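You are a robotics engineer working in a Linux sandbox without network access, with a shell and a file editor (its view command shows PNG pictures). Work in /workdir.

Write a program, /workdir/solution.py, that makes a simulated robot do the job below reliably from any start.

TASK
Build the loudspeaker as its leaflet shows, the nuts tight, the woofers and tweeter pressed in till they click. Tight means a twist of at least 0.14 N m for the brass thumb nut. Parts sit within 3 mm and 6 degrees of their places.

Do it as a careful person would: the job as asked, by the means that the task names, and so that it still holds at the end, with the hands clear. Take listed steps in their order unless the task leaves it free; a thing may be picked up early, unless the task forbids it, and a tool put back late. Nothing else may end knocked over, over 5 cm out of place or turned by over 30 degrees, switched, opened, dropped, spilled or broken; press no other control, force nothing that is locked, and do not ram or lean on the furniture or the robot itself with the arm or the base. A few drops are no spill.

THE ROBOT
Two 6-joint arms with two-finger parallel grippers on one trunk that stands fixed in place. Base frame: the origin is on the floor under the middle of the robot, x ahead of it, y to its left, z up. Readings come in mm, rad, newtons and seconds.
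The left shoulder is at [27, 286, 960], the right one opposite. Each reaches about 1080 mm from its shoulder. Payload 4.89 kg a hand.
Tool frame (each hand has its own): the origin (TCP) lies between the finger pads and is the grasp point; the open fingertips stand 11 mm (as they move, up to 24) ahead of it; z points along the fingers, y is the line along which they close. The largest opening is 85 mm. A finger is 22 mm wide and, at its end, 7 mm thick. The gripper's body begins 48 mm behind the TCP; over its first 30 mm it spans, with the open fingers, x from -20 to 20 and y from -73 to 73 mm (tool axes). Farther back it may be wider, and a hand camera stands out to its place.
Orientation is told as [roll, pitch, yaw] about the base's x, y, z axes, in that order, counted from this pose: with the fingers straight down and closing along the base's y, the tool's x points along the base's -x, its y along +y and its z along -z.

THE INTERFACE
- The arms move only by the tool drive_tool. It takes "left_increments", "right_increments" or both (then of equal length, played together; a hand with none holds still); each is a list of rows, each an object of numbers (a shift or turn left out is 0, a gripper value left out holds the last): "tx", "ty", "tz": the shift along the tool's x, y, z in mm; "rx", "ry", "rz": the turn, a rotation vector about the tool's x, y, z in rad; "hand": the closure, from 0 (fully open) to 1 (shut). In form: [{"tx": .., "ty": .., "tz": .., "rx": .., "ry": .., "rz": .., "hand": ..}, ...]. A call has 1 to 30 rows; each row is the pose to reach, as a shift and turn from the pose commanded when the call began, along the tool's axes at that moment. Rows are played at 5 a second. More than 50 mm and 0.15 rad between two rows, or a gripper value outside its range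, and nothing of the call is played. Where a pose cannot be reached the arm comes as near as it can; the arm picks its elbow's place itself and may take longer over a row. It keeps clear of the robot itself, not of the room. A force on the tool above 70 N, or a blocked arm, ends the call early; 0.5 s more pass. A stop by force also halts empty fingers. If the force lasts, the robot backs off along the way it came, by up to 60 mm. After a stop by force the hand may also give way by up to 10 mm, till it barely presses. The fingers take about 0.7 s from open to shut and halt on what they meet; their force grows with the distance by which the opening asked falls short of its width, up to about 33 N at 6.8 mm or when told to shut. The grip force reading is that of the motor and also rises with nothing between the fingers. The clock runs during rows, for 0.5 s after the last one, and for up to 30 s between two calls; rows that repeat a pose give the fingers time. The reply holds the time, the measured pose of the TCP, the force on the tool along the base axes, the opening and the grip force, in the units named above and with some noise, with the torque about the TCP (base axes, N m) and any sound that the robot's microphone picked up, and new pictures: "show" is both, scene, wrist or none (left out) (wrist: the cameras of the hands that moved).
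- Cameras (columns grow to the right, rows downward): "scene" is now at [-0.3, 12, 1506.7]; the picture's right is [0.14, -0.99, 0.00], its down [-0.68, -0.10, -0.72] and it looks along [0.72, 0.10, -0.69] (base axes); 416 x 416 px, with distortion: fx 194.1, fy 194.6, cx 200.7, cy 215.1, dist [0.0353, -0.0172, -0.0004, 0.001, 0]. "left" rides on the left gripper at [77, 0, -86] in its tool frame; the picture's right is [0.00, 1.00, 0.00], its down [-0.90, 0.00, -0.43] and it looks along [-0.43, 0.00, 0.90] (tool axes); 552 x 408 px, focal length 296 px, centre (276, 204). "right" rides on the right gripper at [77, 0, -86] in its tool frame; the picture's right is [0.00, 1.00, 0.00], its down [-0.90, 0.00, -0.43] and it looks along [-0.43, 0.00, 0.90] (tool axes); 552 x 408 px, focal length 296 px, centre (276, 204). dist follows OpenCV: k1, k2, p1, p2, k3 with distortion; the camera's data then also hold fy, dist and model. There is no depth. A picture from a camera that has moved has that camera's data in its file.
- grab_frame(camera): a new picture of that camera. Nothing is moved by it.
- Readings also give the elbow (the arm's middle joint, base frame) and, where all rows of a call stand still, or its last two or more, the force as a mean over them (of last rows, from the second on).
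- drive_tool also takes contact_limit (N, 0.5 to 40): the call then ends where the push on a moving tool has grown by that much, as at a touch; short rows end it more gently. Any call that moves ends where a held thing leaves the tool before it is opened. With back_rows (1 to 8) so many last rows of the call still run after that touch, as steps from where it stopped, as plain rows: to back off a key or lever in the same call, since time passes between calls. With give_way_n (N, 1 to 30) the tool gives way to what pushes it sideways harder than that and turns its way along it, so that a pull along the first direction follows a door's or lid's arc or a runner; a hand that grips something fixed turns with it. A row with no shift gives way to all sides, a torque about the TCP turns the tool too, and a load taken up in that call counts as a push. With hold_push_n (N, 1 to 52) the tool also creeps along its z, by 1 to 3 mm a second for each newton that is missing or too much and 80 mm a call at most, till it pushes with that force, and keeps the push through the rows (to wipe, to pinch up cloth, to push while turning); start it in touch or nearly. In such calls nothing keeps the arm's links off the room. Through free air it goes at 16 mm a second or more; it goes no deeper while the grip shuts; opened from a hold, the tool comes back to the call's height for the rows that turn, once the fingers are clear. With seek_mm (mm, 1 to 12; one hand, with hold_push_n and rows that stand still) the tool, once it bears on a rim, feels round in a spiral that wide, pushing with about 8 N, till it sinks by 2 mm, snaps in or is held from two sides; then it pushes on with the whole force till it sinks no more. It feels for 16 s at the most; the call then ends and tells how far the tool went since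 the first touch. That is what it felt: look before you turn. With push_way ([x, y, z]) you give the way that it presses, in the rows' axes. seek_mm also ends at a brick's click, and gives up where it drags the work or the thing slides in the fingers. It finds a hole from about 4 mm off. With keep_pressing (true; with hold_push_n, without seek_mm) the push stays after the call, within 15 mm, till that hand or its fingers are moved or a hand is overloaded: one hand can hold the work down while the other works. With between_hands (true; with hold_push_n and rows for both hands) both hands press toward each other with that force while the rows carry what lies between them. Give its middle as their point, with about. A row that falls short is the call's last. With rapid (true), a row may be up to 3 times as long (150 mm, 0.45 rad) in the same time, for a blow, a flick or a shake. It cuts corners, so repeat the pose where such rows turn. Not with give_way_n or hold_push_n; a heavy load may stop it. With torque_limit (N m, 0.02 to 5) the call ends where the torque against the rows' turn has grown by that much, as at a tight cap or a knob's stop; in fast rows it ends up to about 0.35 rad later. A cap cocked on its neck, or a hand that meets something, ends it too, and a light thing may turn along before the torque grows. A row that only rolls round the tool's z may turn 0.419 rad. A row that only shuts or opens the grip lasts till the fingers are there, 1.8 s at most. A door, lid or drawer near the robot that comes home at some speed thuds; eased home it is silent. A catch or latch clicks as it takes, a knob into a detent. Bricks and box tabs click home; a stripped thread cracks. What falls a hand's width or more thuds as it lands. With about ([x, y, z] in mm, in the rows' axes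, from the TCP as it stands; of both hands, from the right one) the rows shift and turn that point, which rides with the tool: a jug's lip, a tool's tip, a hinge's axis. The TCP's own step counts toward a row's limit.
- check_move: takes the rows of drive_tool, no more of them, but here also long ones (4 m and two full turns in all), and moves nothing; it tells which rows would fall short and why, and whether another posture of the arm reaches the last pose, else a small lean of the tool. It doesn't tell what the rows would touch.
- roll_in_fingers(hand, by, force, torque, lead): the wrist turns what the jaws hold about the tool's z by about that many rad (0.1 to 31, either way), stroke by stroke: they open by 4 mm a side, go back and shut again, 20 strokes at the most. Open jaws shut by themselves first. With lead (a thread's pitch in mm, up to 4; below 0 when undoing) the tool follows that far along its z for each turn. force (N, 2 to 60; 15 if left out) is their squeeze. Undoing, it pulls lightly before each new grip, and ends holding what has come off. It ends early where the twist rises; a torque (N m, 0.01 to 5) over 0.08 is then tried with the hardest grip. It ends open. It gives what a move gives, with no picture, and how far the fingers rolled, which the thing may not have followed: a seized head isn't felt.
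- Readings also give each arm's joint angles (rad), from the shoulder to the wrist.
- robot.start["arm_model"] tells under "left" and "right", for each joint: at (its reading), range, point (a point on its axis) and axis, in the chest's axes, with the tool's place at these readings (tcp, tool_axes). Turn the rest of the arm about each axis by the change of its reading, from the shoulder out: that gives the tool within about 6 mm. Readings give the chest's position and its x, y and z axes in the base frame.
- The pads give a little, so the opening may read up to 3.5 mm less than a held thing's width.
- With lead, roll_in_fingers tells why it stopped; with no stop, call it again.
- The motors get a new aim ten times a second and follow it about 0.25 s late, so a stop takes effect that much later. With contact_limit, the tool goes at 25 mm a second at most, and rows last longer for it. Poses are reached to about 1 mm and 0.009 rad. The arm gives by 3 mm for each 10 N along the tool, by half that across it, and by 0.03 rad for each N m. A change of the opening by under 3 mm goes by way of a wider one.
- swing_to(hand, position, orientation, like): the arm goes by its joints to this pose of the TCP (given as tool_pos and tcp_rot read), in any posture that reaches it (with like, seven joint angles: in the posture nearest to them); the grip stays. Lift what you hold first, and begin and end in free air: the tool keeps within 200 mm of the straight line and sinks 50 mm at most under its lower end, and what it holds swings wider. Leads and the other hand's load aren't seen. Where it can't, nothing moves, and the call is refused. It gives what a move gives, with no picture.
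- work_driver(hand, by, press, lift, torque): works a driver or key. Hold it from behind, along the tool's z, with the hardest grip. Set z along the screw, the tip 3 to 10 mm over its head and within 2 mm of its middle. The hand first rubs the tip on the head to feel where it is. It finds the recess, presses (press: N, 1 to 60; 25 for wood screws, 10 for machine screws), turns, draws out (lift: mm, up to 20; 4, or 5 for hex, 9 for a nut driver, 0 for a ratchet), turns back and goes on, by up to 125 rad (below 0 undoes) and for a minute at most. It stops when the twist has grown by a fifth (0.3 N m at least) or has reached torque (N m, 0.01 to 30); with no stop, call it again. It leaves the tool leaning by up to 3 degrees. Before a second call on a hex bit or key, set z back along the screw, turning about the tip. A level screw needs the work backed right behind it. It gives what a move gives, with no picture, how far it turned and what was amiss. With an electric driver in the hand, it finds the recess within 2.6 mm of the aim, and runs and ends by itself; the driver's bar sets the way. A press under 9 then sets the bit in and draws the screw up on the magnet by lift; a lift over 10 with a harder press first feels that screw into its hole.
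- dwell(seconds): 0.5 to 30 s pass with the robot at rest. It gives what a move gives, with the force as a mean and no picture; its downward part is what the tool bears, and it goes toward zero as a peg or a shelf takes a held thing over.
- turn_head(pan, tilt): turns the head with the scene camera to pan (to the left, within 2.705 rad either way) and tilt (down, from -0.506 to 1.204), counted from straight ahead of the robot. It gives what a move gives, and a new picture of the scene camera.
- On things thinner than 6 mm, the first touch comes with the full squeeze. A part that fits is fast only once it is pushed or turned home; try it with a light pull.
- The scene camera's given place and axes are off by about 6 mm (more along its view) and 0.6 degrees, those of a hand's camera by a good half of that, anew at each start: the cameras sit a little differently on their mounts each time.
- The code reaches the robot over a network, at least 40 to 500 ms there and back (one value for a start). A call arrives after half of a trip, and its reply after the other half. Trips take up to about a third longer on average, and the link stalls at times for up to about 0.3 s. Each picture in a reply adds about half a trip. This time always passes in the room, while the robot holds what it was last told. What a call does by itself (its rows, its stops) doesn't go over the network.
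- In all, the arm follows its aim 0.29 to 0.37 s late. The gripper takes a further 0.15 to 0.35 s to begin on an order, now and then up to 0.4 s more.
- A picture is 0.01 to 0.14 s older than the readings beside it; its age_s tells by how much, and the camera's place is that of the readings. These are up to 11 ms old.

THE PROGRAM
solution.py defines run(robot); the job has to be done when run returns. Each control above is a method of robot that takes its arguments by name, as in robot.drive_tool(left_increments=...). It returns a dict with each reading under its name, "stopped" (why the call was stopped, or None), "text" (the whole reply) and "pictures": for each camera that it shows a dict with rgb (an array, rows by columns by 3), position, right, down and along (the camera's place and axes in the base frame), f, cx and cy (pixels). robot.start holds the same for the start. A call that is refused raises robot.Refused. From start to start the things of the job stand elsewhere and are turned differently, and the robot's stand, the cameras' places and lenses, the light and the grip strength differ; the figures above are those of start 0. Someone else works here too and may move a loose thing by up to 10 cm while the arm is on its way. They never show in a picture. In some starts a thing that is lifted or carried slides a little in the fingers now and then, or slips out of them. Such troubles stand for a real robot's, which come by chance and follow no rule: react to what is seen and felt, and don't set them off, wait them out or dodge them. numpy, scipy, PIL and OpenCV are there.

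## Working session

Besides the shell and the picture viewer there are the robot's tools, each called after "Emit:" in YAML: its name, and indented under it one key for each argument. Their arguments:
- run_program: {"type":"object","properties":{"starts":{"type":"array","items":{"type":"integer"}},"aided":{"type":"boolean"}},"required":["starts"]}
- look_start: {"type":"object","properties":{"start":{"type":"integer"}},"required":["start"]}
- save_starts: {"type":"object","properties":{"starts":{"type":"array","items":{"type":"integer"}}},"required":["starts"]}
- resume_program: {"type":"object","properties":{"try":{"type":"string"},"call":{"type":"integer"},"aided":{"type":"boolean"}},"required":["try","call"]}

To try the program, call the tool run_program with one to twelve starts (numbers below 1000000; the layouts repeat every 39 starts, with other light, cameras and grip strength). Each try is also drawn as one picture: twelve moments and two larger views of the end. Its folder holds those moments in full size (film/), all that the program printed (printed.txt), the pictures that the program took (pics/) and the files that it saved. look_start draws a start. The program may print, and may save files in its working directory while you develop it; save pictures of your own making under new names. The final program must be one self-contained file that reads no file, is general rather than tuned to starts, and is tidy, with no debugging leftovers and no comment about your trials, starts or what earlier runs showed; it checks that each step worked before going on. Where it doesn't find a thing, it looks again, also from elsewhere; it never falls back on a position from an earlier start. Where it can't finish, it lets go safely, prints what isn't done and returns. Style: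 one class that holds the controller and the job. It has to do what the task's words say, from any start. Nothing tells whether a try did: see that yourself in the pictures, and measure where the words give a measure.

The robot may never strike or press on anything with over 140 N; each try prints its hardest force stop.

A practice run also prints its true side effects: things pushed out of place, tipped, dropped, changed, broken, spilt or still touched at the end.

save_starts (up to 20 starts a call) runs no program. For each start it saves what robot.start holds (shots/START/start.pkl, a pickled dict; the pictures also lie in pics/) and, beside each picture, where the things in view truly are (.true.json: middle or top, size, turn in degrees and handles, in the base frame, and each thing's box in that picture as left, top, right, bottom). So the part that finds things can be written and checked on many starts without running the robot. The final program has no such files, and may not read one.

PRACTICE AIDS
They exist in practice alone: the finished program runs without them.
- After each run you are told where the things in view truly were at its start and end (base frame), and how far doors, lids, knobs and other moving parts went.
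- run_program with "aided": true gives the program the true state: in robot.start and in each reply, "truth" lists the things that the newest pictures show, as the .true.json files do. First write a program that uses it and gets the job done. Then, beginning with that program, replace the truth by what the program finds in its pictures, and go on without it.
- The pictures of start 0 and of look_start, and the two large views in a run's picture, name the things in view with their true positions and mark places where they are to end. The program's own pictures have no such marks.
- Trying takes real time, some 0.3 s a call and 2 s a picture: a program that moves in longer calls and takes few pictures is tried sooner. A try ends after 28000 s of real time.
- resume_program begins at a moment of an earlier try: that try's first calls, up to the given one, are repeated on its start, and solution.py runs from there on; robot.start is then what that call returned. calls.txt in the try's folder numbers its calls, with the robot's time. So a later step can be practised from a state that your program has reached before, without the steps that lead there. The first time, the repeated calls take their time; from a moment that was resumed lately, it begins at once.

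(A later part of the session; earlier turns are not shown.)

```bash
cd /workdir && sed -n 1,430p src/g_builder.py
```

```text
# ---------------------------------------------------------------- the job

class SpeakerBuilder:
    """Drives the robot through the job. One hand works while the other is parked.

    A step that goes wrong raises RuntimeError; persist then clears the hand, looks round and tries anew.
    """

    def __init__(self, robot):
        self.robot = robot
        self.readings = dict(robot.start)
        self.facing = robot.start["head pan, tilt"][0]
        self.sounds = []
        wall = compose(flat_pose(0, 0, 0, self.facing), flat_pose(0, 560, 0))
        self.hands = [hand_of("left", 1, wall), hand_of("right", -1, wall)]
        self.hand = self.hands[1]
        self.load = None
        self.cabinet = self.table = None
        self.boards, self.stands, self.loose = [], [], []
        self.filled = []
        self.failed_grasps, self.vain_searches = [], []

    # ------------------------------------------------------------ what is known

    @property
    def tool(self):
        rot = Rotation.from_euler("xyz", self.readings[f"{self.hand.name}_tcp_rot"]).as_matrix()
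        return np.array(self.readings[f"{self.hand.name}_tool_pos"], float), rot @ FINGERS_DOWN

    @property
    def width(self):
        return self.readings[f"{self.hand.name}_grip_width"]

    def carried(self, tool):
        """The load as it is with the tool in a pose."""
        return thing_at(self.load.kind, compose(tool, inverse(self.load.hold)))

    def fitted(self):
        """The fitted parts, but for those that have become part of the closed cabinet."""
        return [seated(kind, self.cabinet, seat) for kind, seat in self.filled if kind.round or self.cabinet.kind is CABINET]

    def on_floor(self, part):
        """Whether a loose part lies flat inside the cabinet."""
        return (outside([self.cabinet], middle_of(part)) < 0 and abs(part.pose[1][2, 2]) > 0.98
                and lowest(part) < TABLE + FLOOR + 3)

    def hands_in_turn(self):
        return [self.hand, *without(self.hands, self.hand)]

    def empty_seats(self, kind):
        return [seat for seat in kind.seats if all(seat is not other for _, other in self.filled)]

    def missing(self, kind):
        """How many parts of a kind are neither fitted nor known to lie somewhere."""
        return len(self.empty_seats(kind)) - len(of_kind(self.loose, kind))

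    def obstacles(self, but=None):
        return without([self.cabinet, *self.fitted(), *self.loose, *self.stands], but)

    # ------------------------------------------------------------ moving

    def command(self, control, **arguments):
        try:
            reply = control(**arguments)
        except self.robot.Refused as refusal:
            raise RuntimeError(f"the robot refused: {refusal}") from refusal
        self.readings.update(reply)
        self.sounds += re.findall("snap|pop", " ".join(re.findall("heard: (.*)", reply["text"])))
        if self.load and self.width < self.load.width - 3.5:
            name, self.load = self.load.kind.name, None
            raise RuntimeError(f"the {name} slipped out of the fingers")
        return reply

    def play(self, rows, **options):
        return self.command(self.robot.drive_tool, **{f"{self.hand.name}_increments": rows}, **options)["stopped"]

    def drive(self, poses, **options):
        """Takes the tool through some poses, and tells why it stopped early, if it did."""
        for first in range(0, len(poses), 24):
            here = inverse(self.tool)
            stopped = self.play([row_of(compose(here, pose)) for pose in poses[first:first + 24]], **options)
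            if stopped:
                return stopped
        return None

    def follow(self, poses, exact=False):
        """A move through free air. An exact one is corrected if the readings are off its last pose."""
        stopped = self.drive(poses + poses[-1:])
        for _ in range(2):
            if not stopped and (1.0 if exact else 5.0) < norm(self.tool[0] - poses[-1][0]) < 30:
                stopped = self.drive(poses[-1:] * 2)
        if stopped or norm(self.tool[0] - poses[-1][0]) > 8:
            raise RuntimeError(f"the {self.hand.name} arm did not get where it was sent")

    def move(self, goal, step=12.0, exact=False):
        self.follow(route(self.hand, self.tool, goal, step), exact)

    def feel(self, goal, limit, step=2.5, via=()):
        """Creeps toward a pose until the push has grown by limit. Tells whether it did."""
        poses = [*via, *route(self.hand, via[-1] if via else self.tool, goal, step), goal]
        return bool(self.drive(poses, contact_limit=limit))

    def close_in(self, tool, what):
        """Goes down round something that is to be gripped."""
        self.move(backed_off(tool, HOVER - 5), exact=True)
        if self.feel(tool, 3.0, 4.0) and norm(self.tool[0] - tool[0]) > 2.5:
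            raise RuntimeError(f"the fingers met something on their way to the {what}")

    def set_width(self, width):
        self.play([{"hand": float(np.clip(1 - width / OPEN, 0, 1))}] * 2)

    def headroom(self, pose):
        """How far the hand and its load are above the height at which they pass over everything."""
        things = [gripper_at(pose, 0)] + ([self.carried(pose)] if self.load else [])
        return min(map(lowest, things)) - CLEAR_HEIGHT

    def raised(self, pose):
        return pulled_in(self.hand, shifted(pose, max(0.0, -self.headroom(pose)) * UP))

    def travel(self, goal, exact=False):
        """Goes up, across and down to a pose."""
        start, end = self.raised(self.tool), self.raised(goal)
        across = [self.raised(pose) for pose in route(self.hand, start, end, 36)]
        self.follow(route(self.hand, self.tool, start, 24) + across + route(self.hand, end, goal, 24), exact)

    def withdraw(self, distance=HOVER):
        tool = self.tool
        self.follow([pulled_in(self.hand, backed_off(tool, back)) if back > 15 else backed_off(tool, back)
                     for back in (3, *np.linspace(8, distance, math.ceil(distance / 12)))])

    def park(self):
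        bearing = self.facing - 0.2 if self.hand.side > 0 else -0.1
        self.travel((self.hand.shoulder + spin(bearing) @ (370, 0, 140), FINGERS_DOWN))

    def use(self, hand):
        if hand is not self.hand:
            self.park()
            self.hand = hand

    def use_for(self, place):
        """Changes hands if the one in use does not reach a place."""
        if not within_reach(self.hand, place):
            self.use(nearer_hand(self.hands, place))

    # ------------------------------------------------------------ looking

    def shoot(self):
        shot = self.command(self.robot.grab_frame, camera=self.hand.name)["pictures"][self.hand.name]
        picture = picture_of(shot, self.hand, self.tool, self.width)
        if self.load:
            blank_out(picture.clear, picture, points_of(self.carried(self.tool)))
        return picture

    def look(self, target, distance, swings=(-0.8, 0.8), lean=0.45):
        """Pictures of a place, one for each swing from the arm's own heading, as near to that as the arm gets."""
        def barred(view):
            pose = viewing_pose(target, *view)
            if not reachable(self.hand, pose, 10) or self.headroom(pose) < 0:
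                return math.inf
            return 1.5 * bool(self.cabinet and lies_behind(self.cabinet, target, to_world(pose, CAMERA_AT)))

        if not self.load and self.width < OPEN - 2:
            self.set_width(OPEN)
        pictures = []
        for swing in swings:
            heading = heading_to(self.hand, target) + swing
            view = cheapest([(abs(aside) + 2 * abs(tip - lean) + back / 150, (distance + back, heading + aside, tip))
                             for aside in np.arange(-6, 7) * 0.2 for tip in np.arange(0.05, 1.0, 0.1)
                             for back in (0, 30, 60, 120, 200, 300)], barred)
            if view:
                self.travel(viewing_pose(target, *view))
                pictures.append(self.shoot())
        return pictures

    def survey(self, variant):
        """Pictures of the whole table. Each variant takes them from other places."""
        aside, swing = ((0.0, 0.0), (0.14, 0.9), (-0.14, -0.9))[variant]
        bearings = self.facing + aside + np.linspace(0.52, -0.6, 5)
        sites = [spin(bearing) @ [distance, 0, TABLE]
                 for distance, ring_order in ((690, bearings), (950, bearings[::-1])) for bearing in ring_order]
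        pictures = []
        for hand in self.hands_in_turn():
            for site in (site for site in sites if nearer_hand(self.hands, site) is hand):
                self.use(hand)
                pictures += self.look(site, 390, [swing], 0.35)
        return pictures

    def calibrate(self, pictures):
        """Learns each camera's colour cast and how it sits on its mount, from its fingers and the things found."""
        sightings = []
        for hand in self.hands:
            own = [picture for picture in pictures if picture.hand is hand]
            if own:
                hand.grey = table_grey(own)
                mean = changed(own[0], tool=AT_REST, clear=np.ones_like(own[0].clear),
                               smooth=np.mean([picture.smooth for picture in own], axis=0))
                fingers = thing_at(OPEN_FINGERS, AT_REST)
                hand.mount[:3] -= fit(fingers, [mean], [5, 5, 5, 1e-4, 1e-4, 1e-4]).pose[0] @ CAMERA_AXES
                sightings.append((fingers, np.array([0.1, 0.05, 0.2, 1e-4, 1e-4, 1e-4]), views_of(fingers, [mean], ())))
        things = [self.cabinet, *self.loose] if self.cabinet else []
        for reaches in ((6, 6, 5, 5, 4, 4), (3, 3, 2, 2, 2, 2)) if things else ():
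            calibrate(sightings + [(thing, level_slack(9, 0.1), views_of(thing, pictures, without(things, thing)))
                                   for thing in things if is_level(thing) and thing.kind is not PAD], self.hands, reaches)

    def get_bearings(self):
        """Finds the cabinet, the two boards and the loose parts."""
        self.use(self.hands[0])
        pictures = []
        for variant in range(3):
            pictures += self.survey(variant)
            if not self.cabinet:
                self.calibrate(pictures)
                found = find(CABINET, pictures, region_round(spin(self.facing) @ [830, 0, 0], 480), [], 1)
                if not found:
                    continue
                self.cabinet = found[0]
                for hand in self.hands_in_turn():
                    self.use(hand)
                    pictures += self.look(middle_of(self.cabinet), 270, (-1.0, 1.0))
                self.calibrate(pictures)
            centre = self.cabinet.pose[0]
            self.loose += find(BAFFLE, pictures, region_round(centre, 690), self.obstacles(), self.missing(BAFFLE))
            self.boards = find(BOARD, pictures, region_round(centre, 690, self.cabinet, 380), self.obstacles(), 2)
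            self.table = len(self.boards) == 2 and find_table(self.boards, pictures, self.obstacles())
            if self.table:
                for hand in self.hands:
                    hand.wall = compose(self.table.pose, flat_pose(0, TABLE_TOP.half[1], 0))
                self.take_stock(pictures, centre, 690)
                self.calibrate(pictures)
                if variant or not any(map(self.missing, LEAFLET_ORDER)):
                    self.stands = [thing_at(part.kind.stand, part.pose) for part in self.loose if part.kind.stand]
                    return
        raise RuntimeError("the cabinet and the boards with its parts were not found")

    def take_stock(self, pictures, centre, half, last_seen=()):
        """Forgets the loose parts that new pictures do not bear out, and finds missing ones round a place."""
        def too_few(found):
            return sum(part.match > 0.68 for part in found) < wanted

        for part in self.loose:
            check = refit(part, pictures, self.obstacles(part))
            if check.seen > 50 and check.match < 0.3:
                self.loose = without(self.loose, part)
        around = region_round(centre, half, self.table, -5)
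        for kind in filter(self.missing, SEARCH_ORDER):
            wanted = self.missing(kind)
            found = find(kind, [on_table(picture, self.table) for picture in pictures], around,
                         [self.cabinet, *self.loose], wanted, self.boards + self.stands)
            found = [part for part in found if part.match > 0.62 or depth_on(self.table, middle_of(part)) < WORK_DEPTH + 15]
            if too_few(found):
                again = [refit(part, pictures, self.obstacles(), 3.0) for part in of_kind(last_seen, kind)]
                found += [part for part in again if part.match > kind.least + 0.06 and lowest(part) > TABLE - 4]
            if too_few(found):
                found += self.find_fallen(kind, pictures, region_round(centre, half, self.cabinet), found)
            self.loose += distinct(found)[:wanted]

    def find_fallen(self, kind, pictures, region, found):
        """Parts of a kind that lie in or on the cabinet, and plates that lean anywhere."""
        if kind.hole:
            guesses = guesses_at_holes(kind, pictures, self.obstacles() + found)
            for seat in self.empty_seats(kind) if kind is BRACE else ():
                guesses += guesses_over(seated(kind, self.cabinet, seat))
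            return find_near(guesses, pictures, self.obstacles())
        known, wanted = self.fitted() + self.loose, self.missing(kind)
        return [part for level in ((FLOOR, 30, 74) if self.cabinet.kind is CABINET else (83, 58))
                for part in find(kind, pictures, region, known, wanted, [self.cabinet], TABLE + level)
                if part.match > 0.64 or not kind.clicks]  # an empty hole looks somewhat like a driver

    def search(self, kind):
        """Looks into the cabinet, and then all over the table, while a part of a kind is missing."""
        for variant in range(4):
            if not self.missing(kind) or self.vain_searches.count(kind.name) > 1:
                return
            if variant:
                pictures = self.survey(variant - 1)
            else:
                self.use_for(self.cabinet.pose[0])
                pictures = self.look(middle_of(self.cabinet), 290, (-1.2, 0.0, 1.2), 0.3)
            self.track_cabinet(pictures)
            self.take_stock(pictures, self.cabinet.pose[0], 690)
        if self.missing(kind):
            self.vain_searches.append(kind.name)

    def inspect(self, part):
        """Finds a part anew from near by, also if it was moved. Gives it with the pictures that show it."""
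        for _ in range(3):
            centre, kind = middle_of(part), part.kind
            self.use(nearer_hand(self.hands, centre))
            pictures = self.look(centre, 215 + kind.radius / 2)
            known = self.loose = without(self.loose, part)
            self.loose = list(known)
            self.take_stock(pictures, centre, 3 * round((130 + kind.radius) / 3), [part])
            found = [new for new in of_kind(self.loose, kind) if all(new is not old for old in known)]
            if not found:
                break
            part = min(found, key=lambda new: norm(middle_of(new) - centre))
            if norm(middle_of(part) - centre) < 30:
                return part, pictures
        raise RuntimeError(f"the {part.kind.name} is not where it was")

    def track_cabinet(self, pictures):
        """Fits the cabinet to new pictures, and looks for it if they do not show it where it stood."""
        found = refit(self.cabinet, pictures, self.fitted() + self.loose, 3.0)
        if found.match < LEAST_MATCH:  # the baffle may have fallen onto it
            found = refit(thing_at(CLOSED_CABINET, self.cabinet.pose), pictures, self.loose, 3.0)
        for distance, swings in ((380, (-0.6, 0.6)), (480, (-1.2, 0.0, 1.2))):
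            if found.match > LEAST_MATCH:
                break
            pictures = self.look(middle_of(self.cabinet), distance, swings)
            found = (find(self.cabinet.kind, pictures, region_round(self.cabinet.pose[0], 330), [], 1) or [found])[0]
        if found.match < LEAST_MATCH:
            raise RuntimeError("the cabinet is not to be seen")
        old = yaw_of(self.cabinet.pose[1])
        self.cabinet.pose = flat_pose(*found.pose[0][:2], TABLE, old + wrap(yaw_of(found.pose[1]) - old, math.pi))

    def peek(self, tool):
        """Updates the cabinet's pose from a pose of the tool over it, following it if it was moved. Gives the picture."""
        vantage = compose(inverse(self.cabinet.pose), tool)
        for _ in range(3):
            before = self.cabinet.pose
            self.travel(self.raised(compose(before, vantage)))
            picture = self.shoot()
            self.track_cabinet([picture])
            if norm(self.cabinet.pose[0] - before[0]) < 10:
                break
        return picture

    def measure_load(self, picture):
        """Sees whether the load has slid in the fingers, and takes that into account."""
        tool = picture.tool
        picture.clear[:] = 1.0
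        held, fingers = self.carried(tool), [gripper_at(tool, self.load.width, whole=False)]
        still = fit(held, [picture], [0.7, 0.1, 0.7, 0.003, 0.02, 0.003], fingers, tool[1], wide=False)
        sunk = [thing_at(held.kind, shifted(held.pose, -drop * UP)) for drop in (0, 4, 8, 12)]
        slid = max((fit(guess, [picture], [2.5, 0.1, 2.5, 0.003, 0.1, 0.003], fingers, tool[1]) for guess in sunk),
                   key=lambda thing: thing.score)
        if slid.match > max(0.5, still.match + 0.07):
            self.load.hold = compose(inverse(slid.pose), tool)

    # ------------------------------------------------------------ handling

    def pick(self, part, serves):
        """Takes a part up. Tells whether the grip suits the seat, as judged by serves."""
        for _ in range(5):
            part, pictures = self.inspect(part)
            others = self.obstacles(part)
            grasp = plan_grasp(self.hands, part, others, self.boards, serves, self.failed_grasps)
            if not grasp:
                self.make_room(part)
                continue
            part.pose = grasp.pose
            hold = compose(inverse(part.pose), grasp.tool)
            self.use(grasp.hand)
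            self.set_width(grasp.opening)
            self.travel(backed_off(grasp.tool, HOVER))
            pictures.append(self.shoot())
            check = refit(part, pictures[-1:], others, 0.8)
            if check.match > 0.35 and norm(middle_of(check) - middle_of(part)) < 2.5:
                break
        else:
            raise RuntimeError(f"the {part.kind.name} cannot be got at")
        part.pose = refit(part, pictures, others, 0.8).pose
        tool = compose(part.pose, hold)
        self.failed_grasps.append(tool)
        self.close_in(tool, part.kind.name)
        self.set_width(grasp.grip.width - 11)
        if not -3.5 < self.width - grasp.grip.width < 2.5:
            raise RuntimeError(f"the fingers did not close on the {part.kind.name} as they should")
        self.loose, self.failed_grasps = without(self.loose, part), []
        off_centre = to_local(tool, self.tool[0]) * [1, 0, 1]  # the fingers have centred the part between them
        self.load = SimpleNamespace(kind=part.kind, width=self.width, taken_at=self.tool, stance=grasp.grip.stance,
                                    hold=compose(hold, (off_centre, np.eye(3))))
        rise = max(25.0, TABLE + 80 - lowest(part)) if outside([self.cabinet], middle_of(part)) < 0 else 25.0
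        self.follow([pulled_in(self.hand, shifted(self.tool, z * UP)) if z > 15 else shifted(self.tool, z * UP)
                     for z in (2, 5, *np.arange(10, rise + 8, 8))])
        return grasp.direct

    def make_room(self, part):
        """Frees a part that the fingers cannot get at: sets a neighbour aside, or drags it off the cabinet's walls."""
        def can_take(thing, ignoring=None):
            return plan_grasp(self.hands, thing, without(self.obstacles(thing), ignoring), self.boards, anyhow)

        for other in without(self.loose, part):
            if other.kind is not BAFFLE and can_take(part, other) and can_take(other):
                self.set_aside(other, [thing_at(other.kind, other.pose)])
                return
        place = to_local(self.cabinet.pose, middle_of(part))[:2]
        beyond = place - np.clip(place, -CABINET.half[:2], CABINET.half[:2])
        if self.cabinet.kind is CABINET and not beyond.any():
            self.drag(part, self.cabinet.pose[1][:, :2] @ ((46 * np.sign(place[0]), 0) - place))
        elif 0 < norm(beyond) < 70:
            self.drag(part, self.cabinet.pose[1][:, :2] @ (42 * unit(beyond)))
        else:
            raise RuntimeError(f"there is no way to grip the {part.kind.name}")

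    def hover_over(self, part):
        """Brings a hand over a part, turned so that its fingertips can come down on it."""
        self.use_for(part.pose[0])
        tools = [top_tool(part, spin(yaw) @ FINGERS_DOWN) for yaw in ALL_ROUND]
        tool = cheapest([(strain(self.hand, tool) + norm(turn_vector(tool[1] @ self.tool[1].T)), tool) for tool in tools],
                        lambda tool: crowding(room_for([tool], top_opening(part), [self.cabinet]), 0.0))
        if not tool:
            raise RuntimeError(f"the fingertips do not get at the {part.kind.name}")
        self.travel(self.raised(tool))

    def drag(self, part, shift):
        """Shifts a part under the fingertips."""
        self.hover_over(part)
        self.touch_top(part)
        goal = shifted(self.tool, shift * [1, 1, 0])
        self.play([{}] * 3, hold_push_n=3.5)
        self.drive(route(self.hand, self.tool, goal, max(0.7, norm(shift) / 20)) + [goal], hold_push_n=3.5)
        part.pose = shifted(part.pose, shift * [1, 1, 0])
        self.withdraw(60)

    def lower(self, goal):
        """Lowers the load to its seat, with small nudges where it catches. Tells whether it went in."""
        kind, part = self.load.kind, self.carried(goal)
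        height = kind.entry + 13
        for x, y, way in NUDGES:
            aim = compose(compose(part.pose, flat_pose(x, y, 0, 0 if kind.round else way / kind.radius)), self.load.hold)
            bottom, above = shifted(aim, (kind.proud - 4) * UP), shifted(aim, (height + 3) * UP)
            self.feel(bottom, 2.5, 1.7, via=[shifted(self.tool, 3 * UP), above, above])
            if kind.proud + 2 < self.tool[0][2] - goal[0][2] < kind.catch - 3:
                self.feel(shifted(self.tool, (bottom[0][2] - self.tool[0][2]) * UP), 7.0)
            height = self.tool[0][2] - goal[0][2]
            if height < (kind.proud + kind.catch) / 2 - 1:
                return True
```

```bash
cd /workdir && sed -n '431,$p' src/g_builder.py
```

```text
            if height > min(kind.catch + 7.5, kind.entry + 3.5):
                break
        self.move(shifted(self.tool, (kind.entry + 16 - height) * UP), 6.0)
        return False

    def release(self, play=10.0):
        load, self.load = self.load, None
        self.set_width(load.width + play)

    def resting_tool(self, serves, keep_out):
        """The tool's pose that stands the load on its rails or a free spot, where it can be taken as serves asks."""
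        kind, hold, obstacles = self.load.kind, self.load.hold, self.obstacles()

        def tool_for(poses):
            tools = [compose(pose, hold) for pose in poses]
            return cheapest([(strain(self.hand, tool), tool) for tool in tools if reachable(self.hand, backed_off(tool, HOVER))],
                            lambda tool: crowding(room_for(way_out(tool), self.load.width + 10, obstacles), 1.0))

        def tool_at(spot):
            return tool_for([resting(kind, spot, spot[2], spin(yaw) @ standing_rot(self.load)) for yaw in ALL_ROUND])

        def unfit(spot):
            tool = tool_at(spot)
            grasp = tool and plan_grasp(self.hands, self.carried(tool), obstacles, self.boards, serves)
            if not grasp or grasp.grip.detour:
                return math.inf
            return 1.0 if takers and is_level(self.carried(tool)) and not grasp.direct else 0.0

        if kind is BAFFLE:
            return tool_for([compose(rails.pose, flat_pose(0, 0, 0, yaw))
                             for rails in of_kind(self.stands, kind.stand) for yaw in ALONG_Y])
        takers = [hand for hand in self.hands if serves(hand, kind.grips[0].hold)]
        spots, room = free_spots(kind, self.table, self.boards, [*obstacles, *keep_out])
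        costs = (np.maximum(0, 60 - room) / 25 + np.linalg.norm(spots - self.cabinet.pose[0], axis=1) / 250
                 + np.maximum(0, 130 - depth_on(self.table, spots)) / 60 + 2 * ~within_reach(self.hand, spots, -15)
                 + 9 * ~np.any([within_reach(hand, spots) for hand in takers or self.hands], axis=0))
        spot = cheapest(zip(costs, spots), unfit)
        return None if spot is None else tool_at(spot)

    def set_down(self, serves=anyhow, keep_out=()):
        """Stands the load where it is easy to take again, clear of some things if it can, or else where it was."""
        self.travel(self.raised(self.tool))
        self.measure_load(self.shoot())
        goal = self.resting_tool(serves, keep_out) or self.resting_tool(serves, ()) or self.load.taken_at
        self.travel(pulled_in(self.hand, shifted(goal, HOVER * UP)))
        self.feel(shifted(goal, -5 * UP), 2.5, 1.7, via=[pulled_in(self.hand, shifted(goal, z * UP)) for z in (30, 20)])
        self.loose.append(self.carried(goal))
        self.release()
        self.withdraw()

    def set_aside(self, part, keep_out):
        """Moves a loose part clear of some things."""
        def serves(hand, _):
            return any(reachable(hand, (spot + 30 * UP, FINGERS_DOWN)) for spot in spots)

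        spots = free_spots(part.kind, self.table, self.boards, [*self.obstacles(part), *keep_out])[0]
        self.pick(part, serves)
        self.set_down(serves, keep_out)

    # ------------------------------------------------------------ the steps

    def place_cabinet(self):
        """Slides the cabinet to where the hands reach its seats, clearing its way first."""
        for _ in range(8):
            self.use(nearer_hand(self.hands, self.cabinet.pose[0]))
            pictures = self.look(middle_of(self.cabinet), 330, (-0.5, 0.5))
            self.track_cabinet(pictures)
            self.take_stock(pictures, self.cabinet.pose[0], 300)
            slide = plan_slide(self.hands, self.cabinet, self.table, self.boards, self.loose)
            if not slide:
                return
            for part in slide.blocking:
                self.set_aside(part, [thing_at(CABINET, pose) for pose in slide.poses])
            if not slide.blocking:
                self.slide_cabinet(slide)
        raise RuntimeError("the cabinet could not be brought within reach")

    def slide_cabinet(self, slide):
        self.use(slide.hand)
        self.set_width(28)
        self.travel(shifted(compose(self.cabinet.pose, slide.hold), HOVER * UP))
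        self.track_cabinet([self.shoot()])
        if norm(self.cabinet.pose[0] - slide.poses[0][0]) > 4:
            return
        self.close_in(compose(self.cabinet.pose, slide.hold), "cabinet's wall")
        self.set_width(0)
        if not 8 < self.width < 15:
            raise RuntimeError("the fingers did not close on the cabinet's wall")
        try:
            self.follow([compose(pose, slide.hold) for pose in slide.poses])
        finally:
            pose = compose(self.tool, inverse(slide.hold))
            self.cabinet.pose = flat_pose(*pose[0][:2], TABLE, yaw_of(pose[1]))
        self.set_width(28)
        self.withdraw()

    def fetch(self, kind):
        """Takes up a part of a kind in a grip that suits one of its empty seats, and gives that seat."""
        def effort(pair):
            centre, site = middle_of(pair[0]), to_world(self.cabinet.pose, pair[1])
            hands = [hand for hand in self.hands if within_reach(hand, site)]
            return (outside([self.cabinet], centre) > 0, not any(within_reach(hand, centre, -25) for hand in hands),
                    len(hands), norm(centre - site))

        def serves(hand, hold):
            return bool(seat_tools(hand, kind, hold, self.cabinet, seat))

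        for _ in range(6):
            if not of_kind(self.loose, kind):
                raise RuntimeError(f"no {kind.name} is to be seen")
            part, seat = min(itertools.product(of_kind(self.loose, kind), self.empty_seats(kind)), key=effort)
            if self.pick(part, serves):
                return seat
            self.set_down(serves)
        raise RuntimeError(f"no grip on a {kind.name} suits its seat")

    def seat_tool(self, seat):
        """The best pose of the tool with the load at a seat."""
        others = [self.cabinet, *self.fitted()]
        tools = seat_tools(self.hand, self.load.kind, self.load.hold, self.cabinet, seat)
        goal = cheapest([(cost + norm(turn_vector(tool[1] @ self.tool[1].T)) / 8, tool) for cost, tool in tools],
                        lambda tool: crowding(room_for([backed_off(tool, 3)], self.load.width + 8, others), 0.0))
        if not goal:
            raise RuntimeError(f"the {self.load.kind.name} cannot be brought to its seat as it is held")
        return goal

    def insert(self, seat):
        """Brings the load over its seat, takes aim and lowers it in."""
        kind, tool = self.load.kind, self.seat_tool(seat)
        x, y, _ = to_local(self.cabinet.pose, self.tool[0]) / np.where(seat, seat, 1)
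        if kind is NUT and max(x, y) < 0.9:  # a nut goes by way of a corner, not across the baffle's holes
            self.travel(self.raised((to_world(self.cabinet.pose, np.multiply(seat, (-1, 1, 1) if x < y else (1, -1, 1))), tool[1])))
        self.measure_load(self.peek(compose(tool, PAST) if kind is BAFFLE else tool))
        self.travel(shifted(self.seat_tool(seat), (kind.entry + 15) * UP))
        if not self.lower(self.seat_tool(seat)):
            raise RuntimeError(f"the {kind.name} does not go into its seat")

    def tighten(self, seat):
        """Spins the nut that rests on a stud down until it is tight."""
        tight = compose(seated(NUT, self.cabinet, seat).pose, NUT.grips[0].hold)[0]
        for _ in range(8):
            self.move((tight + 2 * UP, upright(self.tool[1])), 3.0, exact=True)
            reply = self.command(self.robot.roll_in_fingers, hand=self.hand.name, by=31, torque=NUT_TORQUE, lead=NUT_PITCH)
            if self.width < NUT.grips[0].width:
                raise RuntimeError("the thumb nut is not on its stud")
            if "rose to the torque" in reply["text"]:
                return
        raise RuntimeError("the thumb nut does not get tight")

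    def touch_top(self, part):
        """Sets the fingertips on a part. Gives the pose that the tool has if the part is where it is thought to be."""
        opening, on_top = top_opening(part), top_tool(part, upright(self.tool[1]))
        above, near = (shifted(on_top, rise * UP) for rise in (max(9.0, self.tool[0][2] - on_top[0][2]), 8.0))
        self.move(above, exact=True)
        if abs(self.width - opening) > 2:
            self.set_width(opening)
        slope = 0.0 if tilt_of(part.pose[1]) < 0.2 else points_of(part)[:, 2].max() - middle_of(part)[2]
        self.feel(shifted(on_top, -(7 + slope) * UP), 1.5, 1.5, via=route(self.hand, above, near, 4.0))
        return on_top

    def press_home(self, part):
        """Presses on a part with both fingertips until it is down, and until its catch has taken if it has one."""
        for force in (11, 14, 18, 24):
            on_top = self.touch_top(part)
            proud = self.tool[0][2] - on_top[0][2]
            if proud < -3:
                break
            if self.sounds[-1:] == ["snap"] if part.kind.clicks else proud < 2.8:
                return
            self.play([{}] * 10, hold_push_n=force)
        raise RuntimeError(f"the {part.kind.name} does not go home")

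    def view_inside(self, part):
        """A part in the cabinet as it is seen from above, near the pose that it is thought to have."""
        self.set_width(OPEN)
        pictures = [self.peek(compose((self.cabinet.pose[0] + 90 * UP, upright(self.tool[1])), PAST))]
        others = [self.cabinet] + [other for other in self.fitted() if norm(other.pose[0] - part.pose[0]) > 30]
        found = refit(part, pictures, others, 3.0)
        if found.match < 0.5:
            found = refit(part, self.look(middle_of(part), 230, lean=0.1), others, 5.0)
        if found.match < LEAST_MATCH:
            raise RuntimeError(f"the {part.kind.name} is not seen near its place")
        return found

    def square(self, pad, side):
        """Pushes a pad that lies askew against the cabinet's end wall, which turns it straight."""
        self.use_for(pad.pose[0])
        starts = [compose(self.cabinet.pose, (np.array([28 * side, 0, FLOOR + 9 + tip_length(0)]), spin(yaw) @ FINGERS_DOWN))
                  for yaw in ALONG_Y]
        start = min(starts, key=lambda tool: strain(self.hand, tool))
        self.set_width(0)
        self.travel(backed_off(start, HOVER))
        self.close_in(start, "damping pad")
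        self.feel(shifted(start, self.cabinet.pose[1] @ (24 * side, 0, 0)), 1.5, 1.5)
        self.move(start)
        self.withdraw(60)
        pad.pose = compose(self.cabinet.pose, flat_pose(87 * side, 0, FLOOR))

    def adjust(self, seat, pad=None):
        """Brings a pad that lies in the cabinet to its place."""
        for attempt in range(12):
            pad = self.view_inside(pad or seated(PAD, self.cabinet, seat))
            error = pose_gap(seated(PAD, self.cabinet, seat).pose, pad.pose)
            askew = abs(wrap(error[5], math.pi)) > 0.075
            if askew and norm(error[:3]) < 5:
                self.square(pad, np.sign(seat[0]))
            elif norm(error[:3]) > min(1.2 + 0.2 * attempt, 2.4):
                self.drag(pad, 1.15 * error[:3])
            else:
                return
        raise RuntimeError("the damping pad does not come to lie in its place")

    def finish_fallen(self, kind):
        """Pushes home a pad or driver that has fallen in at an empty seat. Tells whether there was one."""
        for part, seat in itertools.product(of_kind(self.loose, kind), self.empty_seats(kind)):
            off = to_local(self.cabinet.pose, middle_of(part)) - kind.middle - seat
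            if kind is PAD and self.on_floor(part) and abs(off[0]) < abs(seat[0]):
                self.loose = without(self.loose, part)
                self.adjust(seat, thing_at(PAD, flat_pose(*part.pose[0][:2], TABLE + FLOOR, yaw_of(part.pose[1]))))
            elif kind.clicks and norm(off) < 7:
                self.loose = without(self.loose, part)
                self.hover_over(seated(kind, self.cabinet, seat))
                self.press_home(seated(kind, self.cabinet, seat))
                self.withdraw()
            else:
                continue
            self.filled.append((kind, seat))
            return True
        return False

    def fit_next(self, kind):
        """Fits one part of a kind, and checks that it sits as it should."""
        self.search(kind)
        if self.finish_fallen(kind):
            return
        if self.cabinet.kind is CABINET and not seats_in_reach(self.hands, self.cabinet):
            self.place_cabinet()
        seat = self.fetch(kind)
        self.sounds = []
        self.insert(seat)
        self.release(7.0 if kind.lean else 10.0)
        if kind is NUT:
            self.tighten(seat)
        if kind is not PAD:
            self.withdraw(kind.grips[0].depth + 18)
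            self.press_home(seated(kind, self.cabinet, seat))
        self.withdraw(max(kind.entry, 25))
        if kind is BAFFLE:
            self.cabinet.kind = CLOSED_CABINET
        if kind is PAD:
            self.adjust(seat)
        if kind is CROSSOVER:
            found = self.view_inside(seated(kind, self.cabinet, seat))
            if norm(found.pose[0] - seated(kind, self.cabinet, seat).pose[0]) > 3:
                raise RuntimeError("the crossover board does not sit on its pins")
        self.filled.append((kind, seat))

    def free_hand(self):
        """Takes the hand up out of the work, and sets down what it holds."""
        if not self.load:
            self.set_width(self.width + 8)
        if self.headroom(self.tool) < 0:
            self.withdraw(min(70.0, 10 - self.headroom(self.tool)))
        if self.load:
            self.set_down()

    def recover(self):
        """Frees the hand after a setback, and looks at the place where it happened."""
        place = np.append(self.tool[0][:2], TABLE + 20)
        self.free_hand()
        pictures = self.look(place, 340)
        self.track_cabinet(pictures)
        self.take_stock(pictures, place, 270)

    def persist(self, step, *arguments):
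        """Does a step, trying anew after each of the first few setbacks."""
        for attempt in range(8):
            try:
                if attempt:
                    self.recover()
                return step(*arguments)
            except RuntimeError as setback:
                print(f"Setback: {setback}.")
        raise RuntimeError("too many setbacks")

    def build(self):
        try:
            self.get_bearings()
            self.persist(self.place_cabinet)
            for kind in LEAFLET_ORDER:
                for seat in PAD.seats if kind is BAFFLE else ():
                    self.persist(self.adjust, seat)
                while self.empty_seats(kind):
                    self.persist(self.fit_next, kind)
            print("The loudspeaker is built.")
        except RuntimeError as failure:
            undone = [f"{len(self.empty_seats(kind))} x {kind.name}" for kind in LEAFLET_ORDER if self.empty_seats(kind)]
            print(f"Gave up: {failure}. Not fitted: {', '.join(undone)}.")
        for step in (self.free_hand, self.park):
            try:
                step()
            except RuntimeError as failure:
                print(f"Could not clear the hand: {failure}.")


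def run(robot):
    SpeakerBuilder(robot).build()
```

```bash
cd /workdir && awk 'length>120{print FILENAME":"FNR": "$0}' src/*.py; cat dev/ed.py; python - <<'E'
import ast,re,collections
s=open('/workdir/solution.py').read()
t=ast.parse(s)
names=[n.name for n in ast.walk(t) if isinstance(n,ast.FunctionDef)]
for n in t.body:
    if isinstance(n,ast.Assign):
        for x in ast.walk(n.targets[0]):
            if isinstance(x,ast.Name): names.append(x.id)
print([n for n in names if len(re.findall(r'\b'+n+r'\b',s))<2])
E
```

```text
src/a_geometry.py:195:     count = max(1, math.ceil(norm(goal[0] - start[0]) / step), math.ceil(math.hypot(swing, norm(tilt1 - tilt0)) / 0.125))
src/c_parts.py:63:             grips += grips_at((5.9 * face, -30 * end, -7.8), 60, 0, [yaw], False, [0.785 * face * math.cos(yaw)], on_end)
src/c_parts.py:89:     "cabinet", BOX + [drum(3.6, (74, 96), at) for at in STUDS] + [drum(9.4, (12, 16), (0, 28 * side)) for side in SIDES],
src/c_parts.py:94:     "cabinet", BOX + [block((-125, 125), (-55, 55), (74, 82.8), BAFFLE_HOLES)] + [drum(3.6, (83, 96), at) for at in STUDS],
src/c_parts.py:108:     "damping pad", [block((-25.7, 25.7), (-28.7, 28.7), (1.5, 17.4)), block((-22, 22), (-25, 25), (0, 20), drawn=False)],
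src/c_parts.py:132:     [drum(41.6, (18, 25.4), hollows=[drum(33, (0, 50), drawn=False)]), drum(28, (0, 17)), ring(32.6, 26.6), ring(17, 22.4)],
src/c_parts.py:199:     return outside([thing], place) > 0 and hidden(thing.kind.solids, to_local(thing.pose, near), to_local(thing.pose, eye)).any()
src/c_parts.py:205:     return [thing.pose, compose(thing.pose, (thing.kind.middle - flip @ thing.kind.middle, flip))][:1 + thing.kind.reversible]
src/d_vision.py:53:     edges = [edge for solid in thing.kind.solids if solid.drawn for edge in solid_edges(solid, own_eye, thing.kind.spacing)]
src/e_finding.py:240:     table = max((fit(guess, pictures, [12, 14, 0.01, 1e-4, 1e-4, 0.03], others, rot, (8, 5, 3, 2)) for guess in guesses),
src/f_planning.py:99:         for rise, aside, play in itertools.product((0, 1.5, 3, 4.5), (0, -5, 5) if thing.kind is NUT else (0,), (14, 8)):
src/f_planning.py:106:         if min(above_ground(gripper_at(grasp.tool, width), boards) for width in (grasp.grip.width, grasp.opening)) < 0.8:
src/f_planning.py:108:         if room_for([grasp.tool], grasp.opening, [thing]) < 1.0 or room_for([grasp.tool], grasp.grip.width, obstacles) < 0.5:
src/g_builder.py:42:         return [seated(kind, self.cabinet, seat) for kind, seat in self.filled if kind.round or self.cabinet.kind is CABINET]
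src/g_builder.py:205:                                    for thing in things if is_level(thing) and thing.kind is not PAD], self.hands, reaches)
src/g_builder.py:251:             found = [part for part in found if part.match > 0.62 or depth_on(self.table, middle_of(part)) < WORK_DEPTH + 15]
src/g_builder.py:319:         """Updates the cabinet's pose from a pose of the tool over it, following it if it was moved. Gives the picture."""
src/g_builder.py:402:         tool = cheapest([(strain(self.hand, tool) + norm(turn_vector(tool[1] @ self.tool[1].T)), tool) for tool in tools],
src/g_builder.py:423:             aim = compose(compose(part.pose, flat_pose(x, y, 0, 0 if kind.round else way / kind.radius)), self.load.hold)
src/g_builder.py:446:             return cheapest([(strain(self.hand, tool), tool) for tool in tools if reachable(self.hand, backed_off(tool, HOVER))],
src/g_builder.py:562:             self.travel(self.raised((to_world(self.cabinet.pose, np.multiply(seat, (-1, 1, 1) if x < y else (1, -1, 1))), tool[1])))
src/g_builder.py:573:             reply = self.command(self.robot.roll_in_fingers, hand=self.hand.name, by=31, torque=NUT_TORQUE, lead=NUT_PITCH)
src/g_builder.py:618:         starts = [compose(self.cabinet.pose, (np.array([28 * side, 0, FLOOR + 9 + tip_length(0)]), spin(yaw) @ FINGERS_DOWN))
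src/g_builder.py:727:             undone = [f"{len(self.empty_seats(kind))} x {kind.name}" for kind in LEAFLET_ORDER if self.empty_seats(kind)]
def sub(p,*pairs):
    p='/workdir/'+p; s=open(p).read()
    for a,b in zip(pairs[::2],pairs[1::2]):
        assert a in s,(p,a)
        s=s.replace(a,b)
    open(p,'w').write(s)
def between(p,a,b,new):
    p='/workdir/'+p; s=open(p).read(); i=s.index(a); j=s.index(b,i+1) if b else len(s)
    open(p,'w').write(s[:i]+new+s[j:])
['__init__']
```

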